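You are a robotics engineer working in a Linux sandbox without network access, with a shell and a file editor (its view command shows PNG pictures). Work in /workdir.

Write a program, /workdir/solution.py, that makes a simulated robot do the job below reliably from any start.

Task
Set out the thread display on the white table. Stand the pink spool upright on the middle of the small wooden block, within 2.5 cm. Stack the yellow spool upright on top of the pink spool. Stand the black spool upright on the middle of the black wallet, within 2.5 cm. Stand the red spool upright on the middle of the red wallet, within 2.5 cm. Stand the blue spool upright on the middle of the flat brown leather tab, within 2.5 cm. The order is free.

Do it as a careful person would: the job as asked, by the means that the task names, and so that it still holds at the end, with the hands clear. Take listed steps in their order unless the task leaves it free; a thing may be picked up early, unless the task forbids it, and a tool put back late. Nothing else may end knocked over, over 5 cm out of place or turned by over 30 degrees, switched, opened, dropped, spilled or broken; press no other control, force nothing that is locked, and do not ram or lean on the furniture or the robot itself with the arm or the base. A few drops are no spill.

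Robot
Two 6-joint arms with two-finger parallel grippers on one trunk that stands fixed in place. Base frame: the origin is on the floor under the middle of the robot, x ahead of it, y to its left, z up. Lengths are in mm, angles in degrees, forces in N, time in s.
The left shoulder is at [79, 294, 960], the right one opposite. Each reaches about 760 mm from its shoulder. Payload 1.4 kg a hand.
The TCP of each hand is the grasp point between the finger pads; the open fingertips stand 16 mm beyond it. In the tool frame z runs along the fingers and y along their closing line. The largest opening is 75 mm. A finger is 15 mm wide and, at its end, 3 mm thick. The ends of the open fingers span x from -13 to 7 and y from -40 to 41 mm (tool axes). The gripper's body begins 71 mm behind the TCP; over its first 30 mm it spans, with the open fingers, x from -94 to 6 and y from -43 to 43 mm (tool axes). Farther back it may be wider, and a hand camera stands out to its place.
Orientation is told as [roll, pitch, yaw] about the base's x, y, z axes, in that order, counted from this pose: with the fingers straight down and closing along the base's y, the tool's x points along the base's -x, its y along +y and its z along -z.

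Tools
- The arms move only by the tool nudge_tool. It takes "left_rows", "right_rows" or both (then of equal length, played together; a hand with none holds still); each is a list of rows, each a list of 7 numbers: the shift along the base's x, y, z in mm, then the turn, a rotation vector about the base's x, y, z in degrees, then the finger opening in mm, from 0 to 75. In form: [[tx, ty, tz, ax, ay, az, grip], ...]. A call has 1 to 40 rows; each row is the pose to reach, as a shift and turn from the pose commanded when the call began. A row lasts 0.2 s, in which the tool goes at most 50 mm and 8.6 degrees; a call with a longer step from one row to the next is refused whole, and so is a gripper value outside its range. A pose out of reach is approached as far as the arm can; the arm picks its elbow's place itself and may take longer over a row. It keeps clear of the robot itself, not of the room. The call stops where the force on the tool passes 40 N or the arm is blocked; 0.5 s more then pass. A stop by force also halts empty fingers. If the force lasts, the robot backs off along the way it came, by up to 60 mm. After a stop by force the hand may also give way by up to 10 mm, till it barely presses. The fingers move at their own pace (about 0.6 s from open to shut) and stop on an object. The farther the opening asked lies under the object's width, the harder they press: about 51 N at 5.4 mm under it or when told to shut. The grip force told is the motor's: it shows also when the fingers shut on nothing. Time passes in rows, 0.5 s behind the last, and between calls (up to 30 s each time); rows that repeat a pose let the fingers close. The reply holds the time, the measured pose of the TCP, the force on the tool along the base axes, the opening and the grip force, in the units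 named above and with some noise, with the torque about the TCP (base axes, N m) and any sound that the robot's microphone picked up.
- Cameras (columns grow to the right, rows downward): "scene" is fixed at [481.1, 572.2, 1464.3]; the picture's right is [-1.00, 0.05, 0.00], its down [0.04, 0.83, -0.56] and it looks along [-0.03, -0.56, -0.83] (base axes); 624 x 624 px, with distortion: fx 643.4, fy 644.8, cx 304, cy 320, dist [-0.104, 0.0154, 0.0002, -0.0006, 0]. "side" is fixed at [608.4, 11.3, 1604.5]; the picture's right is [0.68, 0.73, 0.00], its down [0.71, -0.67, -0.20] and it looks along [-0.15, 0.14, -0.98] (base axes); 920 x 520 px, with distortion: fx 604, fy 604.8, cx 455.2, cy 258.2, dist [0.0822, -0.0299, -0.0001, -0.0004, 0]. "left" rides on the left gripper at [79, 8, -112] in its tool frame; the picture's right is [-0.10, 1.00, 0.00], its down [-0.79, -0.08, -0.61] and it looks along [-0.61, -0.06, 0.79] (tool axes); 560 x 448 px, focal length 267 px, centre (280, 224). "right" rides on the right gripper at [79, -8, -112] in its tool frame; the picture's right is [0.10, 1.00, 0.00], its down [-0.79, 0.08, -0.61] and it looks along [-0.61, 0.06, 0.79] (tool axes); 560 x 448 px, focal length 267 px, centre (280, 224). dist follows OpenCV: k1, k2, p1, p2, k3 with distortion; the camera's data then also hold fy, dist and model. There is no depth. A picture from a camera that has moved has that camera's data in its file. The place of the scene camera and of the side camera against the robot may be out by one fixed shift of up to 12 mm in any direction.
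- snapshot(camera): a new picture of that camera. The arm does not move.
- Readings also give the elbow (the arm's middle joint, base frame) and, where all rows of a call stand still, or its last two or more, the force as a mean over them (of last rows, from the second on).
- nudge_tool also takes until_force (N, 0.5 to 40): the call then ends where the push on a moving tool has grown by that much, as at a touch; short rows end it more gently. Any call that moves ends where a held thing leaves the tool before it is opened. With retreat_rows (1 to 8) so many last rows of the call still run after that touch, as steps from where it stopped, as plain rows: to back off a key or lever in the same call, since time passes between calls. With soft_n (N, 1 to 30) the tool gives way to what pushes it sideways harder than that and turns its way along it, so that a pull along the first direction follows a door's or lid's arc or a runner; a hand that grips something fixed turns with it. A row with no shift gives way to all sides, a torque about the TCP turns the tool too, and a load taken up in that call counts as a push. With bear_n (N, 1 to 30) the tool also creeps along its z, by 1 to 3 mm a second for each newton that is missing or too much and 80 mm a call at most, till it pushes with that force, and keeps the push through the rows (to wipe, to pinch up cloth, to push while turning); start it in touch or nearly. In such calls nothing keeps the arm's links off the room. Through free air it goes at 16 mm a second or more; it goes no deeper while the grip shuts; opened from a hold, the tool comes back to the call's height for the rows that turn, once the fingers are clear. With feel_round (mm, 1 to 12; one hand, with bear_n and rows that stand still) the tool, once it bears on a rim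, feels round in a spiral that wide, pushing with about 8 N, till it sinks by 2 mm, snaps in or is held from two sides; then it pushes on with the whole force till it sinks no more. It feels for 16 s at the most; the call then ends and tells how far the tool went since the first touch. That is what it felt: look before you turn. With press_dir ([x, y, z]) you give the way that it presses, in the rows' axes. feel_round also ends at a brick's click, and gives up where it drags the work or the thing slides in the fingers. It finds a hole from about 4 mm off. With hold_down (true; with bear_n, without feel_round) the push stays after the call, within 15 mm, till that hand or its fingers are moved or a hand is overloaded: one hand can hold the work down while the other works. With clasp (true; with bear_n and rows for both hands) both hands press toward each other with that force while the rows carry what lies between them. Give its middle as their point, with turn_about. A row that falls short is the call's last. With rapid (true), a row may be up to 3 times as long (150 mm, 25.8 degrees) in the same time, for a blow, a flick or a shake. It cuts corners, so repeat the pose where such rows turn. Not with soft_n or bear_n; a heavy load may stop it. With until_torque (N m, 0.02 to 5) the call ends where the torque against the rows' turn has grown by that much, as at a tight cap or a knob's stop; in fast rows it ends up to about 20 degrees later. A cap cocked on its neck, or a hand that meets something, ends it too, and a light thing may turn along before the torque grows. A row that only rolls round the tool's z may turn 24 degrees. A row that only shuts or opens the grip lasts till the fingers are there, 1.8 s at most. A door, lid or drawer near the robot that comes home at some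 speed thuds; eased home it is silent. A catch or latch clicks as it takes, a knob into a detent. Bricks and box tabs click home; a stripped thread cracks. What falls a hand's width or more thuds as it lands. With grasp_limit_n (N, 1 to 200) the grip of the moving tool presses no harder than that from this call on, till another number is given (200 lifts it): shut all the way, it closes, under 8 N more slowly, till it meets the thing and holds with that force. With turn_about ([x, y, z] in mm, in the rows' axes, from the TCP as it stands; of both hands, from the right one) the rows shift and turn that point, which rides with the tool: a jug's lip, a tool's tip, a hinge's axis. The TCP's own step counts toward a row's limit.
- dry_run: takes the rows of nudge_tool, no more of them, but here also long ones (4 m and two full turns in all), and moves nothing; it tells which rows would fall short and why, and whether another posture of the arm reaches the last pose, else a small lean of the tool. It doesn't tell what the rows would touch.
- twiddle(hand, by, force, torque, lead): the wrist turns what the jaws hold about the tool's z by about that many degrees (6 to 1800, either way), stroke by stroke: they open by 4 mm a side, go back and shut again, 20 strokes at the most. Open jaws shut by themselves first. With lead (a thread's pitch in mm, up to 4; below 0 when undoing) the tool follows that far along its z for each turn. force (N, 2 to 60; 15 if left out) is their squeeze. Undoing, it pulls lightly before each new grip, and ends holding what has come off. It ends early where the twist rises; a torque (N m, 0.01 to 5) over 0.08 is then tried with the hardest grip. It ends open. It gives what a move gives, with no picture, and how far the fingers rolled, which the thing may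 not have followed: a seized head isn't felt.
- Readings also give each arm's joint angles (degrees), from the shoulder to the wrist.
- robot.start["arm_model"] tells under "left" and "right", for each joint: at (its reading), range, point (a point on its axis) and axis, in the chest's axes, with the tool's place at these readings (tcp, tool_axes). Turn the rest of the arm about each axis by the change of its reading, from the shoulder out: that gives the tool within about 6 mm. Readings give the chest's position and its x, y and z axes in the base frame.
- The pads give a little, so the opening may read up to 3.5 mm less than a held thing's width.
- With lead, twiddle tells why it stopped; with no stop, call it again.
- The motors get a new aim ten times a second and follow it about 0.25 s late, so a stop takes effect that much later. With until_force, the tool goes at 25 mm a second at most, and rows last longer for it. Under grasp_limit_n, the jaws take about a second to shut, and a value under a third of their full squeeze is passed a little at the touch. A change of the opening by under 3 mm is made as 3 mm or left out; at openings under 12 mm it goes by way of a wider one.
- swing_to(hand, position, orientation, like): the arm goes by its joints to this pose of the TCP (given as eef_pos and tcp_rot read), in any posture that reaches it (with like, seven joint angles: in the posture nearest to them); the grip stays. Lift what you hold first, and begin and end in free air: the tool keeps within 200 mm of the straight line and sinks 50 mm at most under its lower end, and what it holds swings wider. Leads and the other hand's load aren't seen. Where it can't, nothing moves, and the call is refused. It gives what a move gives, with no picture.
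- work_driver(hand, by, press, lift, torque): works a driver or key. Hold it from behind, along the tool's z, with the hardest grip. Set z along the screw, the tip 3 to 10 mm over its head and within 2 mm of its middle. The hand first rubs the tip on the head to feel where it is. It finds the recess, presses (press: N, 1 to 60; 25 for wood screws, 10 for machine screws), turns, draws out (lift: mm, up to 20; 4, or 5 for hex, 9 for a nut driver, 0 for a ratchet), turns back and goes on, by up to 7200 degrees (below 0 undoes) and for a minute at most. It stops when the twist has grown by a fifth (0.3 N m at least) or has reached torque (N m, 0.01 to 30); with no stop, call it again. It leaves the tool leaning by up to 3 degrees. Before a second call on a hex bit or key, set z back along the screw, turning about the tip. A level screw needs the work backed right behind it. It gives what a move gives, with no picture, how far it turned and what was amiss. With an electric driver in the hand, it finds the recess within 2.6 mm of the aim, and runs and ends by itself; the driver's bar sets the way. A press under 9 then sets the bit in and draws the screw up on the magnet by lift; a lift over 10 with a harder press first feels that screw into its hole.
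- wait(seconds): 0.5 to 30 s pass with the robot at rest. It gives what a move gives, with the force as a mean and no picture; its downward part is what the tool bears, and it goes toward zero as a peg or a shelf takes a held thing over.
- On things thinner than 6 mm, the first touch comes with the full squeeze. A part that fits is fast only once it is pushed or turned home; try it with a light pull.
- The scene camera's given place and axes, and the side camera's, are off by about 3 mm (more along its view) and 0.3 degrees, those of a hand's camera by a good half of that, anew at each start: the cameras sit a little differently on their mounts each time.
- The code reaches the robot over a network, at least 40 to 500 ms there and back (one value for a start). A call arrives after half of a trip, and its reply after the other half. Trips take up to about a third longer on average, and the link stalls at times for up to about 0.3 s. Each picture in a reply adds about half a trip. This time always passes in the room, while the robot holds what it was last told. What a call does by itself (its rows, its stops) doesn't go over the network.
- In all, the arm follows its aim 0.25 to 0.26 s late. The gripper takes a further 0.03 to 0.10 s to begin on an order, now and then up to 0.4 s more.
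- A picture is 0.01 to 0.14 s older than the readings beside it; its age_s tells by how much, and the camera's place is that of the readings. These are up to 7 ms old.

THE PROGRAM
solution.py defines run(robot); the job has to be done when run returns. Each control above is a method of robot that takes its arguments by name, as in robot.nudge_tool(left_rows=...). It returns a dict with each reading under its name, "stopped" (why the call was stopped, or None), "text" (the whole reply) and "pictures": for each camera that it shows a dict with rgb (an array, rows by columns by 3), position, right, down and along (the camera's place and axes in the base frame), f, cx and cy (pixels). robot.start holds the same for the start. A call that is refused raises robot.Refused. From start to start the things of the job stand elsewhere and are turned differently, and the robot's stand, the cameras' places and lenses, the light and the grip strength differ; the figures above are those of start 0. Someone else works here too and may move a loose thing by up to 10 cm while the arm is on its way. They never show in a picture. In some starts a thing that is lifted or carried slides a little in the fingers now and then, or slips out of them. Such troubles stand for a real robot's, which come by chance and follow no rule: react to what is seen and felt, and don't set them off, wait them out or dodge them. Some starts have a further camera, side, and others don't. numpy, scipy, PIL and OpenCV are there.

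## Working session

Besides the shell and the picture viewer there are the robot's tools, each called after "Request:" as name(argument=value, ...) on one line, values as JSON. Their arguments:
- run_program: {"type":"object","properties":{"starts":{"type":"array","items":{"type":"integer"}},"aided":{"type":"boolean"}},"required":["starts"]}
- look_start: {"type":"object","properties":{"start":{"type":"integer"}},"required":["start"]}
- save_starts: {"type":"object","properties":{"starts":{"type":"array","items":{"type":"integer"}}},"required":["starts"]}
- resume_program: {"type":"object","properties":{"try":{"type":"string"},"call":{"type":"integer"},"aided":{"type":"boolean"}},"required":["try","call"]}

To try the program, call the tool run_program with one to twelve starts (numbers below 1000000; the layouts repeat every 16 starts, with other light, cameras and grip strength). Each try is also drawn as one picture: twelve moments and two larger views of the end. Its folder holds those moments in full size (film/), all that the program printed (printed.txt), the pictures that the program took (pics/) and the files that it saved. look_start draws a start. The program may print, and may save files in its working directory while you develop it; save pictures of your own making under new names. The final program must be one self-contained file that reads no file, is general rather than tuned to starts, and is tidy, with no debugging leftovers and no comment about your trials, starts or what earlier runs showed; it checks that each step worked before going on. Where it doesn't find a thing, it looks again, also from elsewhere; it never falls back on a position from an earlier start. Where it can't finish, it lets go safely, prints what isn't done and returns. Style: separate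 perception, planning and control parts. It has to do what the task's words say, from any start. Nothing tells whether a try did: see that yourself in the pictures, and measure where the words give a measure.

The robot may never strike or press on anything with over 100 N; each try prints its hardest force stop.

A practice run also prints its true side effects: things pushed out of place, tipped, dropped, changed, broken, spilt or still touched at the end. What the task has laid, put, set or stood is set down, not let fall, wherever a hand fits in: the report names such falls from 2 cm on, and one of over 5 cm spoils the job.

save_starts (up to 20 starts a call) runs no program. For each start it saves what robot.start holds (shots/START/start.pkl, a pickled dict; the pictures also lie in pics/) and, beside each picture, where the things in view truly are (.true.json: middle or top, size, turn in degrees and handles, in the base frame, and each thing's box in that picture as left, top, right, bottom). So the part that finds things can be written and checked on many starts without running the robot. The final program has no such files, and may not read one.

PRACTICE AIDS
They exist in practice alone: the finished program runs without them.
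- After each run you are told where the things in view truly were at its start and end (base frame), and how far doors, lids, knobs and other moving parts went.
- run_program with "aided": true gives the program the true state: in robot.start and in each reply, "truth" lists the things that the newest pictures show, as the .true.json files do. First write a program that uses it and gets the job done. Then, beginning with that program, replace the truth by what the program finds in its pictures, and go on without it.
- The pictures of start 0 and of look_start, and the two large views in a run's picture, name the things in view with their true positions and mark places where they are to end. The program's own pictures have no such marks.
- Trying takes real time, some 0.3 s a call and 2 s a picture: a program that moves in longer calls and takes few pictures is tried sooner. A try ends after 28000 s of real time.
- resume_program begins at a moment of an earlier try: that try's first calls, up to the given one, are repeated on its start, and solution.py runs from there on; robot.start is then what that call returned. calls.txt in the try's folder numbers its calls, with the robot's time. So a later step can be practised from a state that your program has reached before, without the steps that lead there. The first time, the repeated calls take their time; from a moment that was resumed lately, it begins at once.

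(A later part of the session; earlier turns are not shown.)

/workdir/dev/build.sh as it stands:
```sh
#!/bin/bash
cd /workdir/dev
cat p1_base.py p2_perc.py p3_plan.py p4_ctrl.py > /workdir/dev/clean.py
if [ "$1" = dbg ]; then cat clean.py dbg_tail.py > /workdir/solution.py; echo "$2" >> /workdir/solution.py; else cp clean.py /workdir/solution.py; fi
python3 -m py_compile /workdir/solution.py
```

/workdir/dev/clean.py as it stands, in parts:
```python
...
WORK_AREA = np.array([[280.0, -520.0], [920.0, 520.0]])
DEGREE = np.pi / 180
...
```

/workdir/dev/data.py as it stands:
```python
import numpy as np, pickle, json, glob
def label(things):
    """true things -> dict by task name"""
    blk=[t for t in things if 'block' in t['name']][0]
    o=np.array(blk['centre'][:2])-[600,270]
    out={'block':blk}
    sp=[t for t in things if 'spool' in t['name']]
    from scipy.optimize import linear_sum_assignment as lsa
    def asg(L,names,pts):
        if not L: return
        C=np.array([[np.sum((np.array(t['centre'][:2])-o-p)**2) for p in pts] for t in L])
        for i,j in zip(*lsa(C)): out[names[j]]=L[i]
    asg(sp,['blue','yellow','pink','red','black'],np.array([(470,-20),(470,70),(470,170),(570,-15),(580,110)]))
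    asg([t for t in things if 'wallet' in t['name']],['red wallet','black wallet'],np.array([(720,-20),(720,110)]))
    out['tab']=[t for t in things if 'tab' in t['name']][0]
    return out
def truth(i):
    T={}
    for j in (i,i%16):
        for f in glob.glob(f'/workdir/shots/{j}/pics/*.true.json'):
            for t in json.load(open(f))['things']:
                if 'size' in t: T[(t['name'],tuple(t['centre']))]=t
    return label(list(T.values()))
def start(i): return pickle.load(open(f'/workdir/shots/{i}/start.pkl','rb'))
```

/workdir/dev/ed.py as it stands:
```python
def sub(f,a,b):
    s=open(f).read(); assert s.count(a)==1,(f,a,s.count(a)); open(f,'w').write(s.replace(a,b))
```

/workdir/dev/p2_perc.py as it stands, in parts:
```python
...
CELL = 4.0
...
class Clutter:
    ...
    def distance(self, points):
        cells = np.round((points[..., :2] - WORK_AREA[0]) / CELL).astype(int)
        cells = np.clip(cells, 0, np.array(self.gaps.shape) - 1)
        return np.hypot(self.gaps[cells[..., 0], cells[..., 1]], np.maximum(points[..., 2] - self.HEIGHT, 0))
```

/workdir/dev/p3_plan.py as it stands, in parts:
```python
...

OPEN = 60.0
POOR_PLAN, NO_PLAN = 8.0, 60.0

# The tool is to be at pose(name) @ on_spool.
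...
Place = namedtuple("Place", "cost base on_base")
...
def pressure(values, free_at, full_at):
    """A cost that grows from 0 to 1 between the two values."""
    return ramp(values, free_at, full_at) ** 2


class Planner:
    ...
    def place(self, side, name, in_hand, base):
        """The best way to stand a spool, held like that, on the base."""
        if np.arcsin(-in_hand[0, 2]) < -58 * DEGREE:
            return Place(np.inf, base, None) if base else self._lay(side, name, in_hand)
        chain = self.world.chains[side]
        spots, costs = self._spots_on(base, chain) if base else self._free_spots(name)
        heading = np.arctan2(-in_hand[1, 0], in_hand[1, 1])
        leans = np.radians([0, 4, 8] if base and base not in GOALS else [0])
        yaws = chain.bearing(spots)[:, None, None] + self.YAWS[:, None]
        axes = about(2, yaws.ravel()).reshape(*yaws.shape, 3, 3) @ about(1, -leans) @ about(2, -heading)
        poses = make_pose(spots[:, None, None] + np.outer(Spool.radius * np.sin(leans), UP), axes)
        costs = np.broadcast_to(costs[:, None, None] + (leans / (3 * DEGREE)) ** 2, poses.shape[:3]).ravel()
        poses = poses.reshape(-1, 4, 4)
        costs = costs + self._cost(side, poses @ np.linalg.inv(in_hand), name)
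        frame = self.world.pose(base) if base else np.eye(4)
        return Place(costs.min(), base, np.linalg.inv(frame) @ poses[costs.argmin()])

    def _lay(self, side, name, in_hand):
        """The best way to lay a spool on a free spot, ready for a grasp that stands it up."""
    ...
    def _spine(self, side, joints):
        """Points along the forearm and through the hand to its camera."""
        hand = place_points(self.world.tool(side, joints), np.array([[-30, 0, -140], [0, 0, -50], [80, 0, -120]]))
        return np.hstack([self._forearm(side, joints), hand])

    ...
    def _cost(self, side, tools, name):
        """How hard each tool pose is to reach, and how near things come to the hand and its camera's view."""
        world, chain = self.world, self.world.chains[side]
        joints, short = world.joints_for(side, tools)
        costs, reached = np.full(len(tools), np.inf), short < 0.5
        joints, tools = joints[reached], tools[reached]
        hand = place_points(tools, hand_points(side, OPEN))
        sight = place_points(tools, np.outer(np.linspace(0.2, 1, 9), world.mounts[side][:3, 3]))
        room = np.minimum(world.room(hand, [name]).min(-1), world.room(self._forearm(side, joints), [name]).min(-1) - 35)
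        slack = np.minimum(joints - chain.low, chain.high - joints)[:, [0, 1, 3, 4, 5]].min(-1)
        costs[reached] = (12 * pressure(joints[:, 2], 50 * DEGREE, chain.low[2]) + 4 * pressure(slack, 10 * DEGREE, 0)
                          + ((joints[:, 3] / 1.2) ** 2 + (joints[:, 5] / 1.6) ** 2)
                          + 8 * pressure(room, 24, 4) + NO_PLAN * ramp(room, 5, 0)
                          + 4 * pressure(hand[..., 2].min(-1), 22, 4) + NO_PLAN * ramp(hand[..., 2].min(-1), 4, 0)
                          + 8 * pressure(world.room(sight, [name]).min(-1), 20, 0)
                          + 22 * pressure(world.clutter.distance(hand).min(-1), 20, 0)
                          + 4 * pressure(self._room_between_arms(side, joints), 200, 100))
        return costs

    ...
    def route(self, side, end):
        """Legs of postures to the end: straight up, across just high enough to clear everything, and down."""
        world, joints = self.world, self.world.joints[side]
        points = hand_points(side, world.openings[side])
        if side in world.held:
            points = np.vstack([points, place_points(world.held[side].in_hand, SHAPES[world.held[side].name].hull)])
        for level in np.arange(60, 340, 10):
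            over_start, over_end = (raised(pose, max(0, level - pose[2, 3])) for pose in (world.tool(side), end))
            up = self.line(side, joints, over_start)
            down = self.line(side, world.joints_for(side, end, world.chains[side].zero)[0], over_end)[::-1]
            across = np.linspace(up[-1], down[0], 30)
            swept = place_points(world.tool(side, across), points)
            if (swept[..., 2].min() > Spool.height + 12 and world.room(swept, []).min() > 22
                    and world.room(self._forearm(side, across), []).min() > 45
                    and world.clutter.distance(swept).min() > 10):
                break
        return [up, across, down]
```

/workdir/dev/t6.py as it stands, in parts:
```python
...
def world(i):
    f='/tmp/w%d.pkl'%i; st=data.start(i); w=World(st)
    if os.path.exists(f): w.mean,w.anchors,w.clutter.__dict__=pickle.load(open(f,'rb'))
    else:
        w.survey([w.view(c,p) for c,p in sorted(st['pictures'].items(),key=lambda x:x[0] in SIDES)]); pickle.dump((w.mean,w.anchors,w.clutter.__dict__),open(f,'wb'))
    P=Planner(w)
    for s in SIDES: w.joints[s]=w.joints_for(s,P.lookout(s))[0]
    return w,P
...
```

```bash
cd /workdir/dev && sed -n 380,730p p2_perc.py
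```

```text
        """Starts a thing afresh, resting at about this pose."""
        slot = self.slots[name]
        self.anchors[name], self.mean[slot] = pose, 0
        self.covariance[slot], self.covariance[:, slot] = 0, 0
        on_table = place_points(pose, SHAPES[name].hull)[:, 2].min() < 1
        rise, lean = (0.2, 0.2 * DEGREE) if on_table else (0.7, 0.5 * DEGREE)
        self.covariance[slot, slot] = np.square([spread, spread, rise, lean, lean, spread * DEGREE])

    def forget(self, name):
        self.anchors.pop(name, None)

    def loosen(self, name, spread):
        """Allows that a thing has shifted a little since it was last seen."""
        slot = self.slots[name][[0, 1, 5]]
        self.covariance[slot, slot] += np.square([spread, spread, spread * DEGREE])

    def grasp(self, side, name):
        """Notes that the fingers have closed on the spool, which brings it midway between them."""
        in_hand = np.linalg.inv(self.tool(side)) @ self.pose(name)
        if in_hand[2, 2] > 0:
            in_hand = in_hand @ Spool.END_FOR_END
        axis = unit(in_hand[:3, 2] * [1, 0, 1])
        in_hand = make_pose(in_hand[:3, 3] * [1, 0, 1], np.column_stack([np.cross([0, 1, 0], axis), [0, 1, 0], axis]))
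        self.held[side] = Load(name, in_hand, in_hand)
        self.forget(name)

    def load_pose(self, side):
        return self.tool(side) @ self.held[side].in_hand

    def release(self, side):
        """Notes that the fingers have let go of the spool, which then rests as it was held."""
        pose, name = self.load_pose(side), self.held.pop(side).name
        spot, resting = (middle_of(name, pose), Spool.LYING) if is_lying(pose) else (pose[:3, 3], np.eye(4))
        heading = about(2, np.arctan2(-pose[0, 1], pose[1, 1]))
        self.put(name, make_pose([*spot[:2], self.level_at(spot[None], name)[0]], heading) @ resting, 3)

    def level_at(self, spots, name):
        """The height at which a thing would rest at each spot: on the table, or a spool on a top."""
        levels = np.zeros(spots.shape[:-1])
        for other, pose in self.poses().items() if name in GOALS else ():
            if (other not in GOALS or other == GOALS[name]) and tilt(pose) < 15 * DEGREE:
                inside = place_points(np.linalg.inv(pose), spots * [1, 1, 0] + middle_of(other, pose) * UP)
                over = SHAPES[other].distance(inside) < 0
                levels[over] = np.maximum(levels[over], pose[2, 3] + SHAPES[other].height)
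        return levels

    def room(self, points, but):
        """The distance of points from the known things, up to 60 mm."""
        room = np.full(points.shape[:-1], 60.0)
        for name, pose in self.poses().items():
            if name not in but:
                reach = np.linalg.norm(np.ptp(SHAPES[name].hull, axis=0)) / 2 + 60
                near = (np.abs(points - middle_of(name, pose)) < reach).all(-1)
                distance = SHAPES[name].distance(place_points(np.linalg.inv(pose), points[near]))
                room[near] = np.minimum(room[near], distance)
        return room

    # ---- the pictures

    def view(self, camera, picture):
        """Prepares a picture: camera pose, colour balance and the parts hidden by the robot."""
        view = View(camera, picture)
        if camera in SIDES:
            self._read_arm(camera, view.given @ np.linalg.inv(self.mounts[camera]), self.joints[camera])
            view.joints = self.joints[camera]
            moved = np.abs(view.joints - self.last_viewed[camera])
            self.last_viewed[camera] = view.joints
            drift = np.concatenate([np.minimum(0.5 * moved, 0.12 * DEGREE) + 0.006 * moved,
                                    [0.2 + 0.6 * moved.max()] * 3, [0.05 * DEGREE] * 3])
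            self.covariance[self.slots[camera], self.slots[camera]] += drift ** 2
        view.pose = self._camera(view, self.mean)
        if camera not in self.whites:
            self.whites[camera] = view.white_level()
        view.balance(self.whites[camera])
        for side in SIDES:
            self._hide_arm(view, side)
        return view

    def _hide_arm(self, view, side):
        tool, parts = self.tool(side), hand_parts(side, self.openings[side])
        own = side == view.camera
        margin = corners(*[[-1.2, 1.2] if own else [-7, 7]] * 3)
        for part in parts[:4] if own else parts:
            view.cover(view.hidden, place_points(tool, (part[:, None] + margin).reshape(-1, 3)))
        if not own:
            links = self.links(side, self.joints[side])
            for ends in (links[:2], links[1:]):
                view.cover(view.hidden, (ends[:, None] + corners(*[[-38, 38]] * 3)).reshape(-1, 3))
            if side in self.held:
                self._hide_load(view, side)

    def _hide_load(self, view, side):
        hull = (SHAPES[self.held[side].name].hull[:, None] + corners(*[[-1, 1]] * 3)).reshape(-1, 3)
        view.cover(view.hidden, place_points(self.load_pose(side), hull))

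    def _camera(self, view, state):
        if view.camera in SIDES:
            return self.tool(view.camera, view.joints, state) @ self.mounts[view.camera]
        return raised(displaced(view.given, state[self.slots[view.camera]]), -TABLE_GUESS - state[0])

    def _camera_slopes(self, view):
        """The camera's step for each element of the state, as 6 x n."""
        slopes = np.zeros((6, len(self.mean)))
        for k in [0, *self.slots[view.camera]]:
            moved = self._camera(view, self.mean + 1e-4 * (np.arange(len(self.mean)) == k))
            slopes[:, k] = displacement(view.pose, moved) / 1e-4
        return slopes

    def _in_state(self, view, name, rows, camera_slopes):
        """Turns rows on a thing's step into rows on the state, in which the camera moves too."""
        lever = np.cross(self.pose(name)[:3, 3] - view.eye, rows[:, :3])
        result = -np.hstack([rows[:, :3], rows[:, 3:] + lever]) @ camera_slopes
        result[:, self.slots[name]] += rows
        return result

    def masks(self, view, name, pose):
        """The pixels of what hides a thing, of the slabs behind it, and of what has its paint there."""
        hidden, (backdrop, alike) = view.hidden.copy(), np.zeros((2, *view.hidden.shape), np.uint8)
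        hull = place_points(pose, SHAPES[name].hull)
        for other, other_pose in self.poses().items():
            if other == name:
                continue
            other_hull = place_points(other_pose, SHAPES[other].hull)
            below = other_hull[:, 2].max() < hull[:, 2].min() + 4
            above = other_hull[:, 2].min() > hull[:, 2].max() - 4
            nearer = (np.linalg.norm((middle_of(other, other_pose) - view.eye)[:2])
                      < np.linalg.norm((middle_of(name, pose) - view.eye)[:2]))
            if not below and (above or nearer):
                view.cover(hidden, other_hull)
                continue
            if other not in GOALS:
                view.cover(backdrop, place_points(other_pose, SHAPES[other].core))
            if SHAPES[other].paint == SHAPES[name].paint:
                view.cover(alike, other_hull)
        return Masks(hidden, backdrop, alike)

    def match(self, view, name, pose, radius=1):
        if not view.shows(name, pose):
            return Match(0, 0)
        return best_shift(view, name, pose, self.masks(view, name, pose), radius)[1]

    def absorb(self, view):
        """Updates the estimate from a view; gives for each known thing how well it matches there."""
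        prior = self.mean.copy()
        view.pose = self._camera(view, prior)
        names = [name for name, pose in self.poses().items() if view.shows(name, pose)]
        while True:
            self.mean = prior.copy()
            view.pose = self._camera(view, prior)
            information = self._align(view, names, prior)
            matches = {name: self.match(view, name, pose) for name, pose in self.poses().items()}
            doubtful = [name for name in names if matches[name].score < GOOD_MATCH and matches[name].seen > 0.15]
            if not doubtful:
                self.covariance = np.linalg.inv(information)
                self.covariance = (self.covariance + self.covariance.T) / 2
                if sum(matches[name].seen for name in names) > 1.5:
                    view.tolerance = 4
                return matches
            names = [name for name in names if name not in doubtful]

    def _align(self, view, names, prior):
        """Moves the mean till the named things lie on their edges; gives the information matrix."""
        information = prior_information = np.linalg.inv(self.covariance)
        if not names:
            return information
        camera_slopes = self._camera_slopes(view)

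        def solve(rows, misses):
            normal = rows.T @ rows + prior_information
            self.mean = self.mean + np.linalg.solve(normal, rows.T @ misses - prior_information @ (self.mean - prior))
            view.pose = self._camera(view, self.mean)
            return normal

        rows = [self._in_state(view, name, np.hstack([view.slopes(middle_of(name, self.pose(name))),
                                                      np.zeros((2, 3))]), camera_slopes) for name in names]
        spread = np.median([np.sqrt(np.trace(r @ self.covariance @ r.T)) for r in rows])
        radius = int(np.clip(2.5 * spread + 4, 6, 50))
        total = 0
        for name in names:
            pose = self.pose(name)
            score, seen = match_region(view, name, pose, self.masks(view, name, pose), radius)
            total = total + np.maximum(score, 0) * seen
        total = cv2.GaussianBlur(total, (0, 0), 0.5 + radius / 25)
        shift = np.array(np.unravel_index(total.argmax(), total.shape))[::-1] - radius
        solve(np.vstack(rows) / 4, np.tile(shift, len(names)) / 4)
        for round_, reach in enumerate((12, 12, 9, 7, 5, 3, 2, 2)):
            if round_ % 3 == 0:
                camera_slopes = self._camera_slopes(view)
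                masks = {name: self.masks(view, name, self.pose(name)) for name in names}
            terms = [(name, *edge_terms(view, name, self.pose(name), masks[name], min(reach, radius)))
                     for name in names]
            information = solve(np.vstack([self._in_state(view, name, rows, camera_slopes) for name, rows, _ in terms]),
                                np.concatenate([misses for _, _, misses in terms]))
        return information

    def see_load(self, view):
        """Measures how the spool sits in the hand that took this view, unless the view leaves doubt."""
        name, _, as_grasped = self.held[view.camera]
        tool = self.tool(view.camera)
        pose = tool @ as_grasped
        axes = pose[:3, :3]
        pivot = np.cross(axes[:, 1], pose[:3, 3] - tool[:3, 3])
        freedom = np.vstack([np.column_stack([axes * [1.5, 1, 4], 4 * DEGREE * pivot, np.zeros((3, 2))]),
                             np.column_stack([np.zeros((3, 3)), 4 * DEGREE * axes[:, 1], DEGREE * tool[:3, :3:2]])])
        pose, match = fit_alone(view, name, pose, self.masks(view, name, pose), freedom, 36)
        so_far = self.match(view, name, self.load_pose(view.camera))
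        if match.score > np.clip(so_far.score + 0.35, 0.4, SURE_MATCH):
            self.held[view.camera] = Load(name, np.linalg.inv(tool) @ pose, as_grasped)
        self._hide_load(view, view.camera)

    def look(self, view, watched):
        if view.camera in self.held:
            self.see_load(view)
        if watched:
            self.loosen(watched, 3)
        return self.absorb(view)

    def _seeds(self, view, name):
        """Spots where the thing would rest if it were one of the best patches of its paint in the view."""
        shape, alike = SHAPES[name], np.zeros_like(view.hidden)
        for other, pose in self.poses().items():
            if other != name and SHAPES[other].paint == shape.paint:
                view.cover(alike, place_points(pose, SHAPES[other].hull))
        signs = view.layer(shape.paint) * (1 - cv2.dilate(alike, square(7)))
        spots = GRID.copy()
        if name in GOALS:
            signs += view.layer("white") * cv2.erode(alike, square(5))
            spots[..., 2] = self.level_at(GRID, name)
        middles = spots + shape.height / 2 * UP
        pixels = view.project(middles)
        plan = sample(signs * (1 - view.hidden), pixels) * (view.inside(pixels) & (view.depth(middles) > 50))
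        width = shape.breadth / CELL
        patches = cv2.GaussianBlur(plan, (0, 0), width / 3) - 1.6 * cv2.GaussianBlur(plan, (0, 0), width)
        peaks = (patches > 0.05) & (patches == cv2.dilate(patches, square(int(width) | 1)))
        return spots[peaks][np.argsort(-patches[peaks])[:7]]

    def _candidates(self, view, name, postures):
        """The poses at which the thing matches well anywhere in the work area of this view."""
        shape, freedom = SHAPES[name], np.diag([8, 8, 0, 0, 0, 10 * DEGREE])[:, [0, 1, 5]]
        for seed in self._seeds(view, name):
            poses = [pose for pose in make_pose(seed) @ postures if view.shows(name, pose)]
            if not poses:
                continue
            masks, middle = self.masks(view, name, poses[0]), middle_of(name, poses[0])
            radius = int(np.clip((20 + 0.3 * shape.breadth) * view.focal[0] / view.depth(middle), 8, 60))
            (shift, match), pose = max(((best_shift(view, name, pose, masks, radius), pose) for pose in poses),
                                       key=lambda trial: merit(*trial[0][1]))
            spot = view.at_height(view.project(middle) + shift, middle[2])
            if match.score > 0.3 and spot is not None:
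                pose = make_pose(spot - middle) @ pose
                if (view.shows(name, pose) and abs(self.level_at(spot[None], name)[0] - seed[2]) < 5
                        and self.room(spot[None], [name])[0] > 4):
                    yield fit_alone(view, name, pose, self.masks(view, name, pose), freedom, 6)[0]

    def _support(self, name, pose, views):
        """The weight of evidence that the views give for a pose."""
        total = 0
        for view in views:
            if view.shows(name, pose):
                masks = self.masks(view, name, pose)
                shift, (score, seen) = best_shift(view, name, pose, masks, view.tolerance)
                if name in GOALS and score > 0.3:
                    shifted = make_pose(np.linalg.pinv(view.slopes(middle_of(name, pose))) @ shift) @ pose
                    score *= 0.6 + 0.4 * ramp(edge_agreement(view, name, shifted, masks), 0.2, 0.55)
                    if middle_of(name, pose)[2] < Spool.height / 2 + 2:
                        score *= 0.6 + 0.4 * ramp(bare_share(view, middle_of(name, shifted), masks), 0.15, 0.4)
                total += max(score - GOOD_MATCH, -0.25) * ramp(seen, 0.15, 0.7)
        return total

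    def search(self, name, views):
        """Looks for a thing all over the views; gives whether it was found in a new place."""
        best, best_support = None, LEAST_SUPPORT
        known = self.pose(name) if name in self.anchors else None
        known_support = -1 if known is None else self._support(name, known, views)
        if known_support > -LEAST_SUPPORT:
            best, best_support = known, max(known_support, 0) + LEAST_SUPPORT
        for postures in SHAPES[name].postures():
            if best_support < FIRM_SUPPORT:
                for pose in [pose for view in views for pose in self._candidates(view, name, postures)]:
                    support = self._support(name, pose, views) - LEAST_SUPPORT * is_lying(pose)
                    if support > best_support:
                        best, best_support = pose, support
        if best is None:
            self.forget(name)
        elif best is not known:
            self.put(name, best, 6)
        return best is not None and best is not known

    def survey(self, views):
        """Checks all things against the views and searches for those that are not where they were."""
        carried = [load.name for load in self.held.values()]
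        for view in views:
            if view.camera in self.held:
                self.see_load(view)
        if not self.anchors:
            for name in SHAPES:
                self.search(name, [view for view in views if view.camera not in SIDES])
        for name in self.anchors:
            self.loosen(name, 3)
        for _ in range(3):
            for view in views:
                self.absorb(view)
            if not any([self.search(name, views) for name in SHAPES if name not in carried]):
                break
        self.clutter.update(views, self.poses())


def read_pose(reply, side):
    """The tool's pose in the base frame as the motors tell it."""
    axes = Rotation.from_euler("xyz", reply[side + "_tcp_rot"], degrees=True).as_matrix()
    return make_pose(reply[side + "_eef_pos"], axes @ FINGERS_DOWN)


class Clutter:
    """A map of the table top: where it is bare, and where unknown things stand."""

    HEIGHT = 95.0

    def __init__(self):
        self.gaps = np.full(GRID.shape[:2], 1000, np.float32)
        self.front_edge = WORK_AREA[0, 0]

    def update(self, views, poses):
        bare, covered = np.zeros((2, *self.gaps.shape), int)
        for view in views:
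            known = view.hidden.copy()
            for name, pose in poses.items():
                view.cover(known, place_points(pose, SHAPES[name].hull))
            pixels = view.project(GRID)
            seen = view.inside(pixels) & (view.depth(GRID) > 50) & (sample(known, pixels) == 0)
            table = sample(view.layer("table"), pixels) > 0.5
            bare += seen & table
            covered += seen & ~table
        for name, pose in poses.items():
            near = SHAPES[name].distance(place_points(np.linalg.inv(pose), GRID + UP))
            bare[near < 20] += 1
            bare[near < 0], covered[near < 0] = 2, 0
        surely_bare = opened((bare > 1) & (covered == 0), 5) > 0
        self.front_edge = GRID[surely_bare, 0].min() if surely_bare.any() else self.front_edge
        blocked = opened((covered > 0) & (opened(bare > 0, 3) == 0) & (GRID[..., 0] > self.front_edge), 5)
        self.gaps = np.minimum(CELL * cv2.distanceTransform(1 - blocked, cv2.DIST_L2, 5), 1000)

    def distance(self, points):
        cells = np.round((points[..., :2] - WORK_AREA[0]) / CELL).astype(int)
        cells = np.clip(cells, 0, np.array(self.gaps.shape) - 1)
        return np.hypot(self.gaps[cells[..., 0], cells[..., 1]], np.maximum(points[..., 2] - self.HEIGHT, 0))
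```

```bash
cd /workdir/dev && cat t6.py t7.py; cat /tmp/n.txt | head -100; ls /workdir /workdir/tries 2>/dev/null | head -120
```

```text
# planner test on true layouts
import sys,os,time,pickle,numpy as np
exec(open('clean.py').read())
import data
np.set_printoptions(suppress=True,precision=1,linewidth=200)
ang=lambda T:'p%.0f y%.0f'%(np.degrees(np.arcsin(np.cross(T[:3,1],UP)@T[:3,2])),np.degrees(np.arctan2(-T[0,1],T[1,1])))
def world(i):
    f='/tmp/w%d.pkl'%i; st=data.start(i); w=World(st)
    if os.path.exists(f): w.mean,w.anchors,w.clutter.__dict__=pickle.load(open(f,'rb'))
    else:
        w.survey([w.view(c,p) for c,p in sorted(st['pictures'].items(),key=lambda x:x[0] in SIDES)]); pickle.dump((w.mean,w.anchors,w.clutter.__dict__),open(f,'wb'))
    P=Planner(w)
    for s in SIDES: w.joints[s]=w.joints_for(s,P.lookout(s))[0]
    return w,P
def one(i):
    w,P=world(i); t=time.time();out=[]
    for k in range(7):
        p=P.next_pick()
        if p is None: break
        tool=w.pose(p.name)@p.on_spool; ih=np.linalg.inv(p.on_spool); w.forget(p.name)
        q=P.place(p.side,p.name,ih,P.destination(p.name))
        sp=(w.pose(q.base) if q.base else np.eye(4))@q.on_base;t2=sp@np.linalg.inv(ih)
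        out.append('%s %s %.1f/%.1f %s>%s e%.0f s%.0f'%(p.name[:4],p.side[0],p.cost-q.cost,q.cost,ang(tool),ang(t2),np.degrees(w.joints_for(p.side,t2)[0][2]),np.linalg.norm(q.on_base[:2,3])))
        w.put(p.name,make_pose(sp[:3,3]),1)
    print(i,'%.0fs'%(time.time()-t),' | '.join(out),P.undone(),flush=True)
if __name__=='__main__':
    from multiprocessing import Pool
    cv2.setNumThreads(1)
    with Pool(2) as p: p.map(one,map(int,sys.argv[1:]),1)
from t6 import *
def one(seed):
    rng=np.random.default_rng(seed); w,P=world(seed%4); n=list(GOALS)[rng.integers(4)]
    for x in list(GOALS)[:list(GOALS).index(n)]: w.put(x,make_pose(top_of(GOALS[x],w.pose(GOALS[x]))),1)
    a,b=w.pose(n)[:3,3],w.pose(GOALS[n])[:3,3]; w.forget(n)
    while 1:
        c=(a+(b-a)*rng.random()+rng.normal(0,35,3))*[1,1,0]; c[2]=w.level_at(c[None],n)[0]; yaw=rng.random()*np.pi
        p=make_pose(c,about(2,yaw))@SHAPES[n].postures()[1][0]
        if w.room(place_points(p,SHAPES[n].hull)+2*UP,[n]).min()>1 and c[0]>w.clutter.front_edge+15: break
    w.put(n,p,1); t=time.time(); base=GOALS[n]; k=P.pick(n,base); k0=k.cost
    k2=P.pick(n,None)
    if k.cost>=NO_PLAN or k.cost>k2.cost+12: base=None; k=k2
    o='%d %s at %s yaw %.0f room %.0f cost %.1f %s %.0fs'%(seed,n[:4],c.round(),np.degrees(yaw),w.room(middle_of(n,p)[None],[n])[0],k.cost,base,time.time()-t)
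    if k.cost<NO_PLAN:
        tool=p@k.on_spool; w.joints[k.side]=w.joints_for(k.side,tool)[0]; j=w.joints[k.side]; w.grasp(k.side,n); ih=w.held[k.side].in_hand; q=P.place(k.side,n,ih,base)
        t2=(w.pose(base) if base else np.eye(4))@q.on_base@np.linalg.inv(ih); o+=' %s %s>%s %.1f J%s'%(k.side,ang(tool),ang(t2),q.cost,np.degrees(j).round())
    print(o,flush=True)
if __name__=='__main__':
    from multiprocessing import Pool
    cv2.setNumThreads(1)
    for i in range(4): world(i)
    with Pool(2) as p: p.map(one,range(int(sys.argv[1])),1)
0 7s red  r 2.6/4.5 p60 y29>p64 y14 e43 s9 | blac l 1.3/0.6 p60 y4>p60 y-8 e46 s5 | blue l 0.0/0.1 p38 y-46>p38 y-43 e65 s0 | pink l 0.1/0.1 p38 y-1>p38 y-4 e86 s0 | yell l 0.1/0.1 p38 y-22>p38 y-4 e82 s0 []
1 6s red  r 0.6/0.0 p54 y14>p54 y17 e51 s0 | blac l 0.2/0.0 p45 y-0>p45 y-9 e54 s0 | blue l 0.0/0.0 p30 y-50>p30 y-49 e80 s0 | pink l 0.1/0.1 p30 y-8>p30 y-3 e94 s0 | yell l 0.0/0.1 p30 y-34>p30 y-3 e90 s0 []
2 6s red  r 0.8/0.0 p50 y-24>p50 y12 e54 s0 | blac l 1.0/0.4 p57 y29>p57 y-13 e46 s0 | blue l 0.1/0.0 p38 y-54>p38 y-66 e68 s0 | pink l 0.1/0.1 p30 y-34>p30 y-10 e97 s0 | yell l 0.1/0.1 p30 y-46>p30 y-10 e93 s0 []
3 8s red  r 0.6/0.0 p50 y27>p50 y5 e54 s0 | blac l 0.6/0.0 p50 y5>p50 y-13 e49 s0 | blue l 0.1/0.0 p38 y-37>p38 y-65 e70 s0 | pink l 0.1/0.1 p30 y-27>p30 y-9 e94 s0 | yell l 0.1/0.1 p30 y-37>p30 y-9 e91 s0 []
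4 5s red  r 0.2/0.0 p45 y26>p45 y21 e50 s0 | blac r 1.1/2.1 p60 y75>p64 y30 e49 s5 | blue l 0.0/0.1 p38 y-53>p38 y-66 e63 s0 | pink l 0.2/0.1 p38 y-69>p38 y-10 e103 s0 | yell l 0.1/0.0 p38 y-53>p38 y-10 e100 s0 []
5 5s red  r 0.3/0.0 p45 y19>p45 y15 e55 s0 | blac l 0.4/0.1 p50 y5>p50 y-5 e49 s0 | blue l 0.0/0.1 p38 y-46>p38 y-58 e67 s0 | pink l 0.1/0.2 p30 y-29>p30 y-9 e92 s0 | yell l 0.1/0.0 p38 y-29>p38 y-9 e100 s0 []
6 5s red  r 0.2/0.1 p45 y18>p45 y12 e49 s0 | blac l 0.7/0.3 p57 y5>p57 y6 e48 s5 | blue l 0.1/0.1 p38 y-55>p38 y-59 e65 s0 | pink l 0.1/0.2 p30 y-28>p30 y-10 e93 s0 | yell l 0.1/0.0 p38 y-32>p38 y-10 e100 s0 []
7 6s red  r 0.5/0.0 p50 y21>p50 y13 e57 s0 | blac l 0.6/0.0 p50 y29>p50 y-5 e52 s0 | blue l 0.1/0.1 p38 y-36>p38 y-65 e68 s0 | pink l 0.1/0.1 p30 y-51>p30 y-8 e93 s0 | yell l 0.0/0.1 p30 y-35>p30 y-8 e89 s0 []
8 6s red  r 0.3/0.0 p45 y30>p45 y16 e62 s0 | blac r 1.2/0.3 p60 y78>p60 y26 e48 s5 | blue l 0.2/0.0 p45 y-59>p45 y-54 e60 s0 | pink l 0.1/0.2 p30 y-34>p30 y-16 e89 s0 | yell l 0.1/0.0 p38 y-44>p38 y-16 e97 s0 []
9 7s red  r 0.2/0.0 p45 y39>p45 y17 e51 s0 | blac r 1.1/0.2 p60 y71>p60 y28 e47 s0 | blue r 0.3/0.1 p30 y58>p30 y24 e122 s0 | pink l 0.1/0.1 p30 y-33>p30 y-14 e92 s0 | yell l 0.1/0.0 p38 y-50>p38 y-14 e100 s0 []
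10 5s red  r 0.3/0.0 p45 y29>p45 y17 e57 s0 | blac l 1.2/0.6 p57 y-7>p57 y-8 e49 s5 | blue l 0.0/0.2 p38 y-48>p38 y-61 e48 s0 | pink l 0.1/0.1 p30 y-30>p30 y-14 e91 s0 | yell l 0.0/0.1 p30 y-38>p30 y-14 e87 s0 []
11 7s red  r 0.3/0.2 p45 y39>p45 y21 e47 s0 | blac l 0.2/0.0 p45 y-3>p45 y-5 e55 s0 | blue l 0.1/0.1 p38 y-47>p38 y-58 e66 s0 | pink l 0.1/0.2 p30 y-26>p30 y-9 e92 s0 | yell l 0.1/0.0 p38 y-37>p38 y-9 e100 s0 []
12 5s red  r 0.2/0.0 p45 y38>p45 y17 e55 s0 | blac r 0.6/0.2 p57 y64>p57 y28 e47 s0 | blue r 0.0/0.1 p30 y24>p30 y-8 e129 s0 | pink l 0.1/0.1 p30 y-31>p30 y-15 e91 s0 | yell l 0.1/0.0 p38 y-33>p38 y-15 e99 s0 []
13 6s red  r 1.1/0.0 p57 y19>p57 y16 e52 s0 | blac l 1.1/5.5 p60 y-4>p64 y-8 e40 s9 | blue r 0.1/0.1 p30 y50>p30 y14 e111 s0 | pink l 0.1/0.1 p38 y-27>p38 y-13 e84 s0 | yell l 0.0/0.1 p38 y-39>p38 y-13 e80 s0 []
14 6s red  r 0.4/0.0 p50 y-2>p50 y5 e51 s0 | blac l 0.5/0.0 p50 y-14>p50 y-5 e52 s0 | blue l 0.1/0.0 p38 y-55>p38 y-45 e76 s0 | pink l 0.1/0.1 p30 y-35>p30 y-9 e96 s0 | yell l 0.1/0.1 p30 y-46>p30 y-9 e93 s0 []
15 6s red  r 1.2/0.0 p50 y56>p50 y13 e51 s0 | blac l 5.6/0.4 p60 y48>p60 y-1 e47 s5 | blue l 0.1/0.0 p38 y-61>p38 y-66 e68 s0 | pink l 0.1/0.1 p30 y-22>p30 y-9 e95 s0 | yell l 0.0/0.1 p30 y-37>p30 y-9 e91 s0 []
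/workdir:
__pycache__
dev
pics
runs
shots
solution.py
start0
```

```bash
cd /workdir/dev && export OMP_NUM_THREADS=1 && cp p3_plan.py old/p3_plan_b.py && cp p2_perc.py old/p2_perc_b.py && cp p4_ctrl.py old/p4_ctrl_b.py && cat ed.py && python3 - <<'E'
from ed import sub
sub('p2_perc.py','''    def distance(self, points):
        cells = np.round((points[..., :2] - WORK_AREA[0]) / CELL).astype(int)
        cells = np.clip(cells, 0, np.array(self.gaps.shape) - 1)
        return np.hypot(self.gaps[cells[..., 0], cells[..., 1]], np.maximum(points[..., 2] - self.HEIGHT, 0))
''','''    def distance(self, points, height=np.inf):
        """The distance of points from the unknown things, if these are that high."""
        cells = np.round((points[..., :2] - WORK_AREA[0]) / CELL).astype(int)
        cells = np.clip(cells, 0, np.array(self.gaps.shape) - 1)
        return np.hypot(self.gaps[cells[..., 0], cells[..., 1]], np.maximum(points[..., 2] - height, 0))
''')
sub('p2_perc.py','''    HEIGHT = 95.0

''','')
sub('p3_plan.py','''OPEN = 60.0
''','''OPEN = 60.0
LOW_CLUTTER = 95.0
''')
sub('p3_plan.py','world.clutter.distance(swept).min() > 10','world.clutter.distance(swept, LOW_CLUTTER).min() > 10')
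sub('p3_plan.py','''                          + 22 * pressure(world.clutter.distance(hand).min(-1), 20, 0)
''','''                          + 22 * pressure(world.clutter.distance(hand, LOW_CLUTTER).min(-1), 20, 0)
                          + 10 * pressure(world.clutter.distance(self._spine(side, joints)).min(-1), 70, 20)
''')
sub('p3_plan.py','''        if np.arcsin(-in_hand[0, 2]) < -58 * DEGREE:
            return Place(np.inf, base, None) if base else self._lay(side, name, in_hand)
''','''        pitch = np.arcsin(-in_hand[0, 2])
        if pitch < -20 * DEGREE and base:
            return Place(np.inf, base, None)
        if pitch < -58 * DEGREE:
            return self._lay(side, name, in_hand)
''')
E
./build.sh && time python3 t6.py 0 1 2 3 4 5 6 7 8 9 10 11 12 13 14 15 | sort -n > /tmp/n2.txt; diff <(sed 's/ [0-9]*s / /' /tmp/n.txt) <(sed 's/ [0-9]*s / /' /tmp/n2.txt)
```

```text
def sub(f,a,b):
    s=open(f).read(); assert s.count(a)==1,(f,a,s.count(a)); open(f,'w').write(s.replace(a,b))
1,16c1,16
< 0 red  r 2.6/4.5 p60 y29>p64 y14 e43 s9 | blac l 1.3/0.6 p60 y4>p60 y-8 e46 s5 | blue l 0.0/0.1 p38 y-46>p38 y-43 e65 s0 | pink l 0.1/0.1 p38 y-1>p38 y-4 e86 s0 | yell l 0.1/0.1 p38 y-22>p38 y-4 e82 s0 []
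< 1 red  r 0.6/0.0 p54 y14>p54 y17 e51 s0 | blac l 0.2/0.0 p45 y-0>p45 y-9 e54 s0 | blue l 0.0/0.0 p30 y-50>p30 y-49 e80 s0 | pink l 0.1/0.1 p30 y-8>p30 y-3 e94 s0 | yell l 0.0/0.1 p30 y-34>p30 y-3 e90 s0 []
< 2 red  r 0.8/0.0 p50 y-24>p50 y12 e54 s0 | blac l 1.0/0.4 p57 y29>p57 y-13 e46 s0 | blue l 0.1/0.0 p38 y-54>p38 y-66 e68 s0 | pink l 0.1/0.1 p30 y-34>p30 y-10 e97 s0 | yell l 0.1/0.1 p30 y-46>p30 y-10 e93 s0 []
< 3 red  r 0.6/0.0 p50 y27>p50 y5 e54 s0 | blac l 0.6/0.0 p50 y5>p50 y-13 e49 s0 | blue l 0.1/0.0 p38 y-37>p38 y-65 e70 s0 | pink l 0.1/0.1 p30 y-27>p30 y-9 e94 s0 | yell l 0.1/0.1 p30 y-37>p30 y-9 e91 s0 []
< 4 red  r 0.2/0.0 p45 y26>p45 y21 e50 s0 | blac r 1.1/2.1 p60 y75>p64 y30 e49 s5 | blue l 0.0/0.1 p38 y-53>p38 y-66 e63 s0 | pink l 0.2/0.1 p38 y-69>p38 y-10 e103 s0 | yell l 0.1/0.0 p38 y-53>p38 y-10 e100 s0 []
< 5 red  r 0.3/0.0 p45 y19>p45 y15 e55 s0 | blac l 0.4/0.1 p50 y5>p50 y-5 e49 s0 | blue l 0.0/0.1 p38 y-46>p38 y-58 e67 s0 | pink l 0.1/0.2 p30 y-29>p30 y-9 e92 s0 | yell l 0.1/0.0 p38 y-29>p38 y-9 e100 s0 []
< 6 red  r 0.2/0.1 p45 y18>p45 y12 e49 s0 | blac l 0.7/0.3 p57 y5>p57 y6 e48 s5 | blue l 0.1/0.1 p38 y-55>p38 y-59 e65 s0 | pink l 0.1/0.2 p30 y-28>p30 y-10 e93 s0 | yell l 0.1/0.0 p38 y-32>p38 y-10 e100 s0 []
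< 7 red  r 0.5/0.0 p50 y21>p50 y13 e57 s0 | blac l 0.6/0.0 p50 y29>p50 y-5 e52 s0 | blue l 0.1/0.1 p38 y-36>p38 y-65 e68 s0 | pink l 0.1/0.1 p30 y-51>p30 y-8 e93 s0 | yell l 0.0/0.1 p30 y-35>p30 y-8 e89 s0 []
< 8 red  r 0.3/0.0 p45 y30>p45 y16 e62 s0 | blac r 1.2/0.3 p60 y78>p60 y26 e48 s5 | blue l 0.2/0.0 p45 y-59>p45 y-54 e60 s0 | pink l 0.1/0.2 p30 y-34>p30 y-16 e89 s0 | yell l 0.1/0.0 p38 y-44>p38 y-16 e97 s0 []
< 9 red  r 0.2/0.0 p45 y39>p45 y17 e51 s0 | blac r 1.1/0.2 p60 y71>p60 y28 e47 s0 | blue r 0.3/0.1 p30 y58>p30 y24 e122 s0 | pink l 0.1/0.1 p30 y-33>p30 y-14 e92 s0 | yell l 0.1/0.0 p38 y-50>p38 y-14 e100 s0 []
< 10 red  r 0.3/0.0 p45 y29>p45 y17 e57 s0 | blac l 1.2/0.6 p57 y-7>p57 y-8 e49 s5 | blue l 0.0/0.2 p38 y-48>p38 y-61 e48 s0 | pink l 0.1/0.1 p30 y-30>p30 y-14 e91 s0 | yell l 0.0/0.1 p30 y-38>p30 y-14 e87 s0 []
< 11 red  r 0.3/0.2 p45 y39>p45 y21 e47 s0 | blac l 0.2/0.0 p45 y-3>p45 y-5 e55 s0 | blue l 0.1/0.1 p38 y-47>p38 y-58 e66 s0 | pink l 0.1/0.2 p30 y-26>p30 y-9 e92 s0 | yell l 0.1/0.0 p38 y-37>p38 y-9 e100 s0 []
< 12 red  r 0.2/0.0 p45 y38>p45 y17 e55 s0 | blac r 0.6/0.2 p57 y64>p57 y28 e47 s0 | blue r 0.0/0.1 p30 y24>p30 y-8 e129 s0 | pink l 0.1/0.1 p30 y-31>p30 y-15 e91 s0 | yell l 0.1/0.0 p38 y-33>p38 y-15 e99 s0 []
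< 13 red  r 1.1/0.0 p57 y19>p57 y16 e52 s0 | blac l 1.1/5.5 p60 y-4>p64 y-8 e40 s9 | blue r 0.1/0.1 p30 y50>p30 y14 e111 s0 | pink l 0.1/0.1 p38 y-27>p38 y-13 e84 s0 | yell l 0.0/0.1 p38 y-39>p38 y-13 e80 s0 []
< 14 red  r 0.4/0.0 p50 y-2>p50 y5 e51 s0 | blac l 0.5/0.0 p50 y-14>p50 y-5 e52 s0 | blue l 0.1/0.0 p38 y-55>p38 y-45 e76 s0 | pink l 0.1/0.1 p30 y-35>p30 y-9 e96 s0 | yell l 0.1/0.1 p30 y-46>p30 y-9 e93 s0 []
< 15 red  r 1.2/0.0 p50 y56>p50 y13 e51 s0 | blac l 5.6/0.4 p60 y48>p60 y-1 e47 s5 | blue l 0.1/0.0 p38 y-61>p38 y-66 e68 s0 | pink l 0.1/0.1 p30 y-22>p30 y-9 e95 s0 | yell l 0.0/0.1 p30 y-37>p30 y-9 e91 s0 []
---
> 0 blac l 1.3/0.6 p60 y4>p60 y-8 e46 s5 | blue l 0.0/0.1 p38 y-46>p38 y-43 e65 s0 | red  r 1.2/5.7 p60 y-11>p64 y14 e43 s9 | pink l 0.1/0.1 p38 y-1>p38 y-4 e86 s0 | yell l 0.1/0.1 p38 y-22>p38 y-4 e82 s0 []
> 1 red  l 1.3/0.2 p60 y-59>p60 y-20 e49 s0 | blac l 0.2/0.0 p45 y-0>p45 y-9 e54 s0 | blue l 0.0/0.0 p30 y-50>p30 y-49 e80 s0 | pink l 0.1/0.1 p30 y-8>p30 y-3 e94 s0 | yell l 0.0/0.1 p30 y-34>p30 y-3 e90 s0 []
> 2 red  r 0.9/0.0 p54 y-24>p54 y-4 e54 s0 | blac l 1.0/0.4 p57 y29>p57 y-13 e46 s0 | blue l 0.1/0.0 p38 y-54>p38 y-66 e68 s0 | pink l 0.1/0.1 p30 y-34>p30 y-10 e97 s0 | yell l 0.1/0.1 p30 y-46>p30 y-10 e93 s0 []
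> 3 red  r 0.9/0.2 p54 y19>p54 y-11 e48 s0 | blac l 0.6/0.0 p50 y5>p50 y-13 e49 s0 | blue l 0.1/0.0 p38 y-37>p38 y-65 e70 s0 | pink l 0.1/0.1 p30 y-27>p30 y-9 e94 s0 | yell l 0.1/0.1 p30 y-37>p30 y-9 e91 s0 []
> 4 red  r 0.4/0.0 p50 y26>p50 y-3 e50 s0 | blac r 1.1/2.1 p60 y75>p64 y30 e49 s5 | blue l 0.0/0.1 p38 y-53>p38 y-66 e63 s0 | pink l 0.2/0.1 p38 y-69>p38 y-10 e103 s0 | yell l 0.1/0.0 p38 y-53>p38 y-10 e100 s0 []
> 5 red  r 0.4/0.0 p50 y-21>p50 y-1 e57 s0 | blac l 0.4/0.1 p50 y5>p50 y-5 e49 s0 | blue l 0.0/0.1 p38 y-46>p38 y-58 e67 s0 | pink l 0.1/0.2 p30 y-29>p30 y-9 e92 s0 | yell l 0.1/0.0 p38 y-29>p38 y-9 e100 s0 []
> 6 red  r 0.5/0.1 p50 y18>p50 y-4 e51 s0 | blac l 0.7/0.3 p57 y5>p57 y6 e48 s5 | blue l 0.1/0.1 p38 y-55>p38 y-59 e65 s0 | pink l 0.1/0.2 p30 y-28>p30 y-10 e93 s0 | yell l 0.1/0.0 p38 y-32>p38 y-10 e100 s0 []
> 7 red  r 0.5/0.2 p50 y21>p50 y-3 e49 s0 | blac l 0.6/0.0 p50 y29>p50 y-5 e52 s0 | blue l 0.1/0.1 p38 y-36>p38 y-65 e68 s0 | pink l 0.1/0.1 p30 y-51>p30 y-8 e93 s0 | yell l 0.0/0.1 p30 y-35>p30 y-8 e89 s0 []
> 8 red  r 0.4/0.2 p45 y30>p45 y-16 e49 s0 | blac r 1.4/0.3 p60 y62>p60 y26 e48 s5 | blue l 0.2/0.0 p45 y-59>p45 y-54 e60 s0 | pink l 0.1/0.2 p30 y-34>p30 y-16 e89 s0 | yell l 0.1/0.0 p38 y-44>p38 y-16 e97 s0 []
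> 9 red  r 0.4/0.1 p50 y31>p50 y-7 e55 s0 | blac r 0.6/0.9 p57 y63>p57 y28 e45 s5 | blue r 0.5/0.2 p38 y42>p38 y8 e130 s0 | pink l 0.1/0.1 p30 y-33>p30 y-14 e92 s0 | yell l 0.1/0.0 p38 y-50>p38 y-14 e100 s0 []
> 10 red  r 0.3/0.0 p45 y29>p45 y1 e54 s0 | blac l 1.2/0.6 p57 y-7>p57 y-8 e49 s5 | blue l 0.0/0.2 p38 y-48>p38 y-61 e48 s0 | pink l 0.1/0.1 p30 y-30>p30 y-14 e91 s0 | yell l 0.0/0.1 p30 y-38>p30 y-14 e87 s0 []
> 11 red  r 0.6/0.1 p50 y31>p50 y-3 e50 s0 | blac l 0.2/0.0 p45 y-3>p45 y-5 e55 s0 | blue l 0.1/0.1 p38 y-47>p38 y-58 e66 s0 | pink l 0.1/0.2 p30 y-26>p30 y-9 e92 s0 | yell l 0.1/0.0 p38 y-37>p38 y-9 e100 s0 []
> 12 red  r 0.2/0.1 p45 y38>p45 y1 e52 s0 | blac r 0.6/0.2 p57 y64>p57 y28 e47 s0 | blue r 0.0/0.1 p30 y24>p30 y-8 e129 s0 | pink l 0.1/0.1 p30 y-31>p30 y-15 e91 s0 | yell l 0.1/0.0 p38 y-33>p38 y-15 e99 s0 []
> 13 red  r 1.1/0.2 p57 y19>p57 y8 e50 s0 | blac l 1.1/5.5 p60 y-4>p64 y-8 e40 s9 | blue r 0.1/0.1 p30 y50>p30 y14 e111 s0 | pink l 0.1/0.1 p38 y-27>p38 y-13 e84 s0 | yell l 0.0/0.1 p38 y-39>p38 y-13 e80 s0 []
> 14 red  r 0.7/0.5 p54 y-2>p54 y-11 e50 s5 | blac l 0.5/0.0 p50 y-14>p50 y-5 e52 s0 | blue l 0.1/0.0 p38 y-55>p38 y-45 e76 s0 | pink l 0.1/0.1 p30 y-35>p30 y-9 e96 s0 | yell l 0.1/0.1 p30 y-46>p30 y-9 e93 s0 []
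> 15 red  r 2.3/1.1 p54 y48>p54 y-11 e46 s5 | blac l 5.6/0.4 p60 y48>p60 y-1 e47 s5 | blue l 0.1/0.0 p38 y-61>p38 y-66 e68 s0 | pink l 0.1/0.1 p30 y-22>p30 y-9 e95 s0 | yell l 0.0/0.1 p30 y-37>p30 y-9 e91 s0 []
real	0m58.976s
user	1m51.335s
sys	0m0.972s
```

```bash
cd /workdir/dev && cat rp.py; ls /workdir/runs | tail -60 | tr '\n' ' '; cat t9.py t8.py | head -60
```

```text
"""rp.py RUN STOP: plays the logged replies to the run's own program (or SRC), drops into CODE at call STOP"""
import sys,os,logs,numpy as np
def play(run,stop,patch=None):
    log=logs.load(run); src=open(os.environ.get('SRC','/workdir/runs/%s/solution.py'%run)).read()
    if patch: src=patch(src)
    G={}; exec(src,G)
    class Stop(BaseException): pass
    class R:
        start=log[0][2]; k=0
        class Refused(Exception): pass
        def __getattr__(s,n):
            def f(**a):
                s.k+=1
                if s.k>stop: raise Stop()
                assert log[s.k][0]==n,(s.k,n,log[s.k][0])
                if isinstance(log[s.k][2],str): raise R.Refused(log[s.k][2])
                return log[s.k][2]
            return f
    rec=G['_Rec'](R()); job=G['Job'](rec); G['_trace'](job)
    try: job.run()
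    except Stop: pass
    return G,job
003_start5 003_start9 004_start3 004_start9 005_start1 006_start0 006_start1 006_start13 006_start2 007_start0 007_start2 007_start3 007_start4 007_start5 007_start6 007_start7 007_start8 008_start2 009_start2 010_start2 011_start2 012_start2 012_start7 013_start2 014_start0 014_start10 014_start11 014_start2 014_start25 014_start28 014_start29 014_start31 015_start32 015_start33 015_start34 015_start35 015_start36 015_start37 015_start38 015_start39 015_start40 015_start45 015_start46 015_start47 016_start48 016_start49 016_start50 016_start51 016_start52 016_start53 017_start54 017_start55 017_start56 017_start57 018_start54 018_start55 018_start56 018_start58 018_start59 018_start60 """stores every view of a held spool with the world's state"""
from passive import *
import pickle,copy
def make(run):
    out=[]; orig=World.see_load
    def see(w,view):
        d=dict(view.__dict__); d.update(raw=view.raw.astype(np.uint8),rgb=None,light=None,hsv=None,layers={},hidden=view.hidden.copy())
        st={a:copy.deepcopy(b) for a,b in w.__dict__.items() if a not in('chains','clutter','held')}
        out.append((st,{s:tuple(l) for s,l in w.held.items()},d,w.tool(view.camera)))
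        return orig(w,view)
    World.see_load=see
    replay(run); World.see_load=orig
    pickle.dump(out,open(f'/tmp/loads/{run}.pkl','wb'))
if __name__=='__main__':
    from multiprocessing import Pool
    os.makedirs('/tmp/loads',exist_ok=True); cv2.setNumThreads(1)
    with Pool(2) as p: p.map(make,sys.argv[1:],1)
from t6 import *
C=[(340,250,260,34,-30),(300,250,260,34,-30),(260,250,240,34,-25),(290,120,260,30,-10),(260,160,200,34,-10),(280,400,260,30,-45),(240,294,180,30,-25)]
for i in range(20):
    w,P=world(i); st=data.start(i); o=''
    pts=np.array([middle_of(n,p) for n,p in w.poses().items()]+[top_of('wooden block',w.pose('wooden block'))+h*UP for h in (28,84)])
    for c in ('scene','side'):
        v=View(c,st['pictures'][c]); v.pose=w._camera(v,w.mean); q=v.project(pts); ins=v.inside(q); o+=' | %s %s out %d:'%(c,v.eye.round().astype(int),(~ins).sum())
        for x,y,z,p,yaw in C:
            v.hidden[:]=0
            for s,way in zip(SIDES,(1,-1)):
                w.joints[s],sh=w.joints_for(s,make_pose([x,way*y,z],tool_axes(p*DEGREE,way*yaw*DEGREE))); assert sh<1,(x,y,z,sh); w._hide_arm(v,s)
            o+=' %d'%((sample(v.hidden,q[None])[0]>0)&ins).sum()
    print(i,o,'edge',w.clutter.front_edge)
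for x,y,z,p,yaw in C: print(np.degrees(w.joints_for('left',make_pose([x,y,z],tool_axes(p*DEGREE,yaw*DEGREE)))[0]))
```

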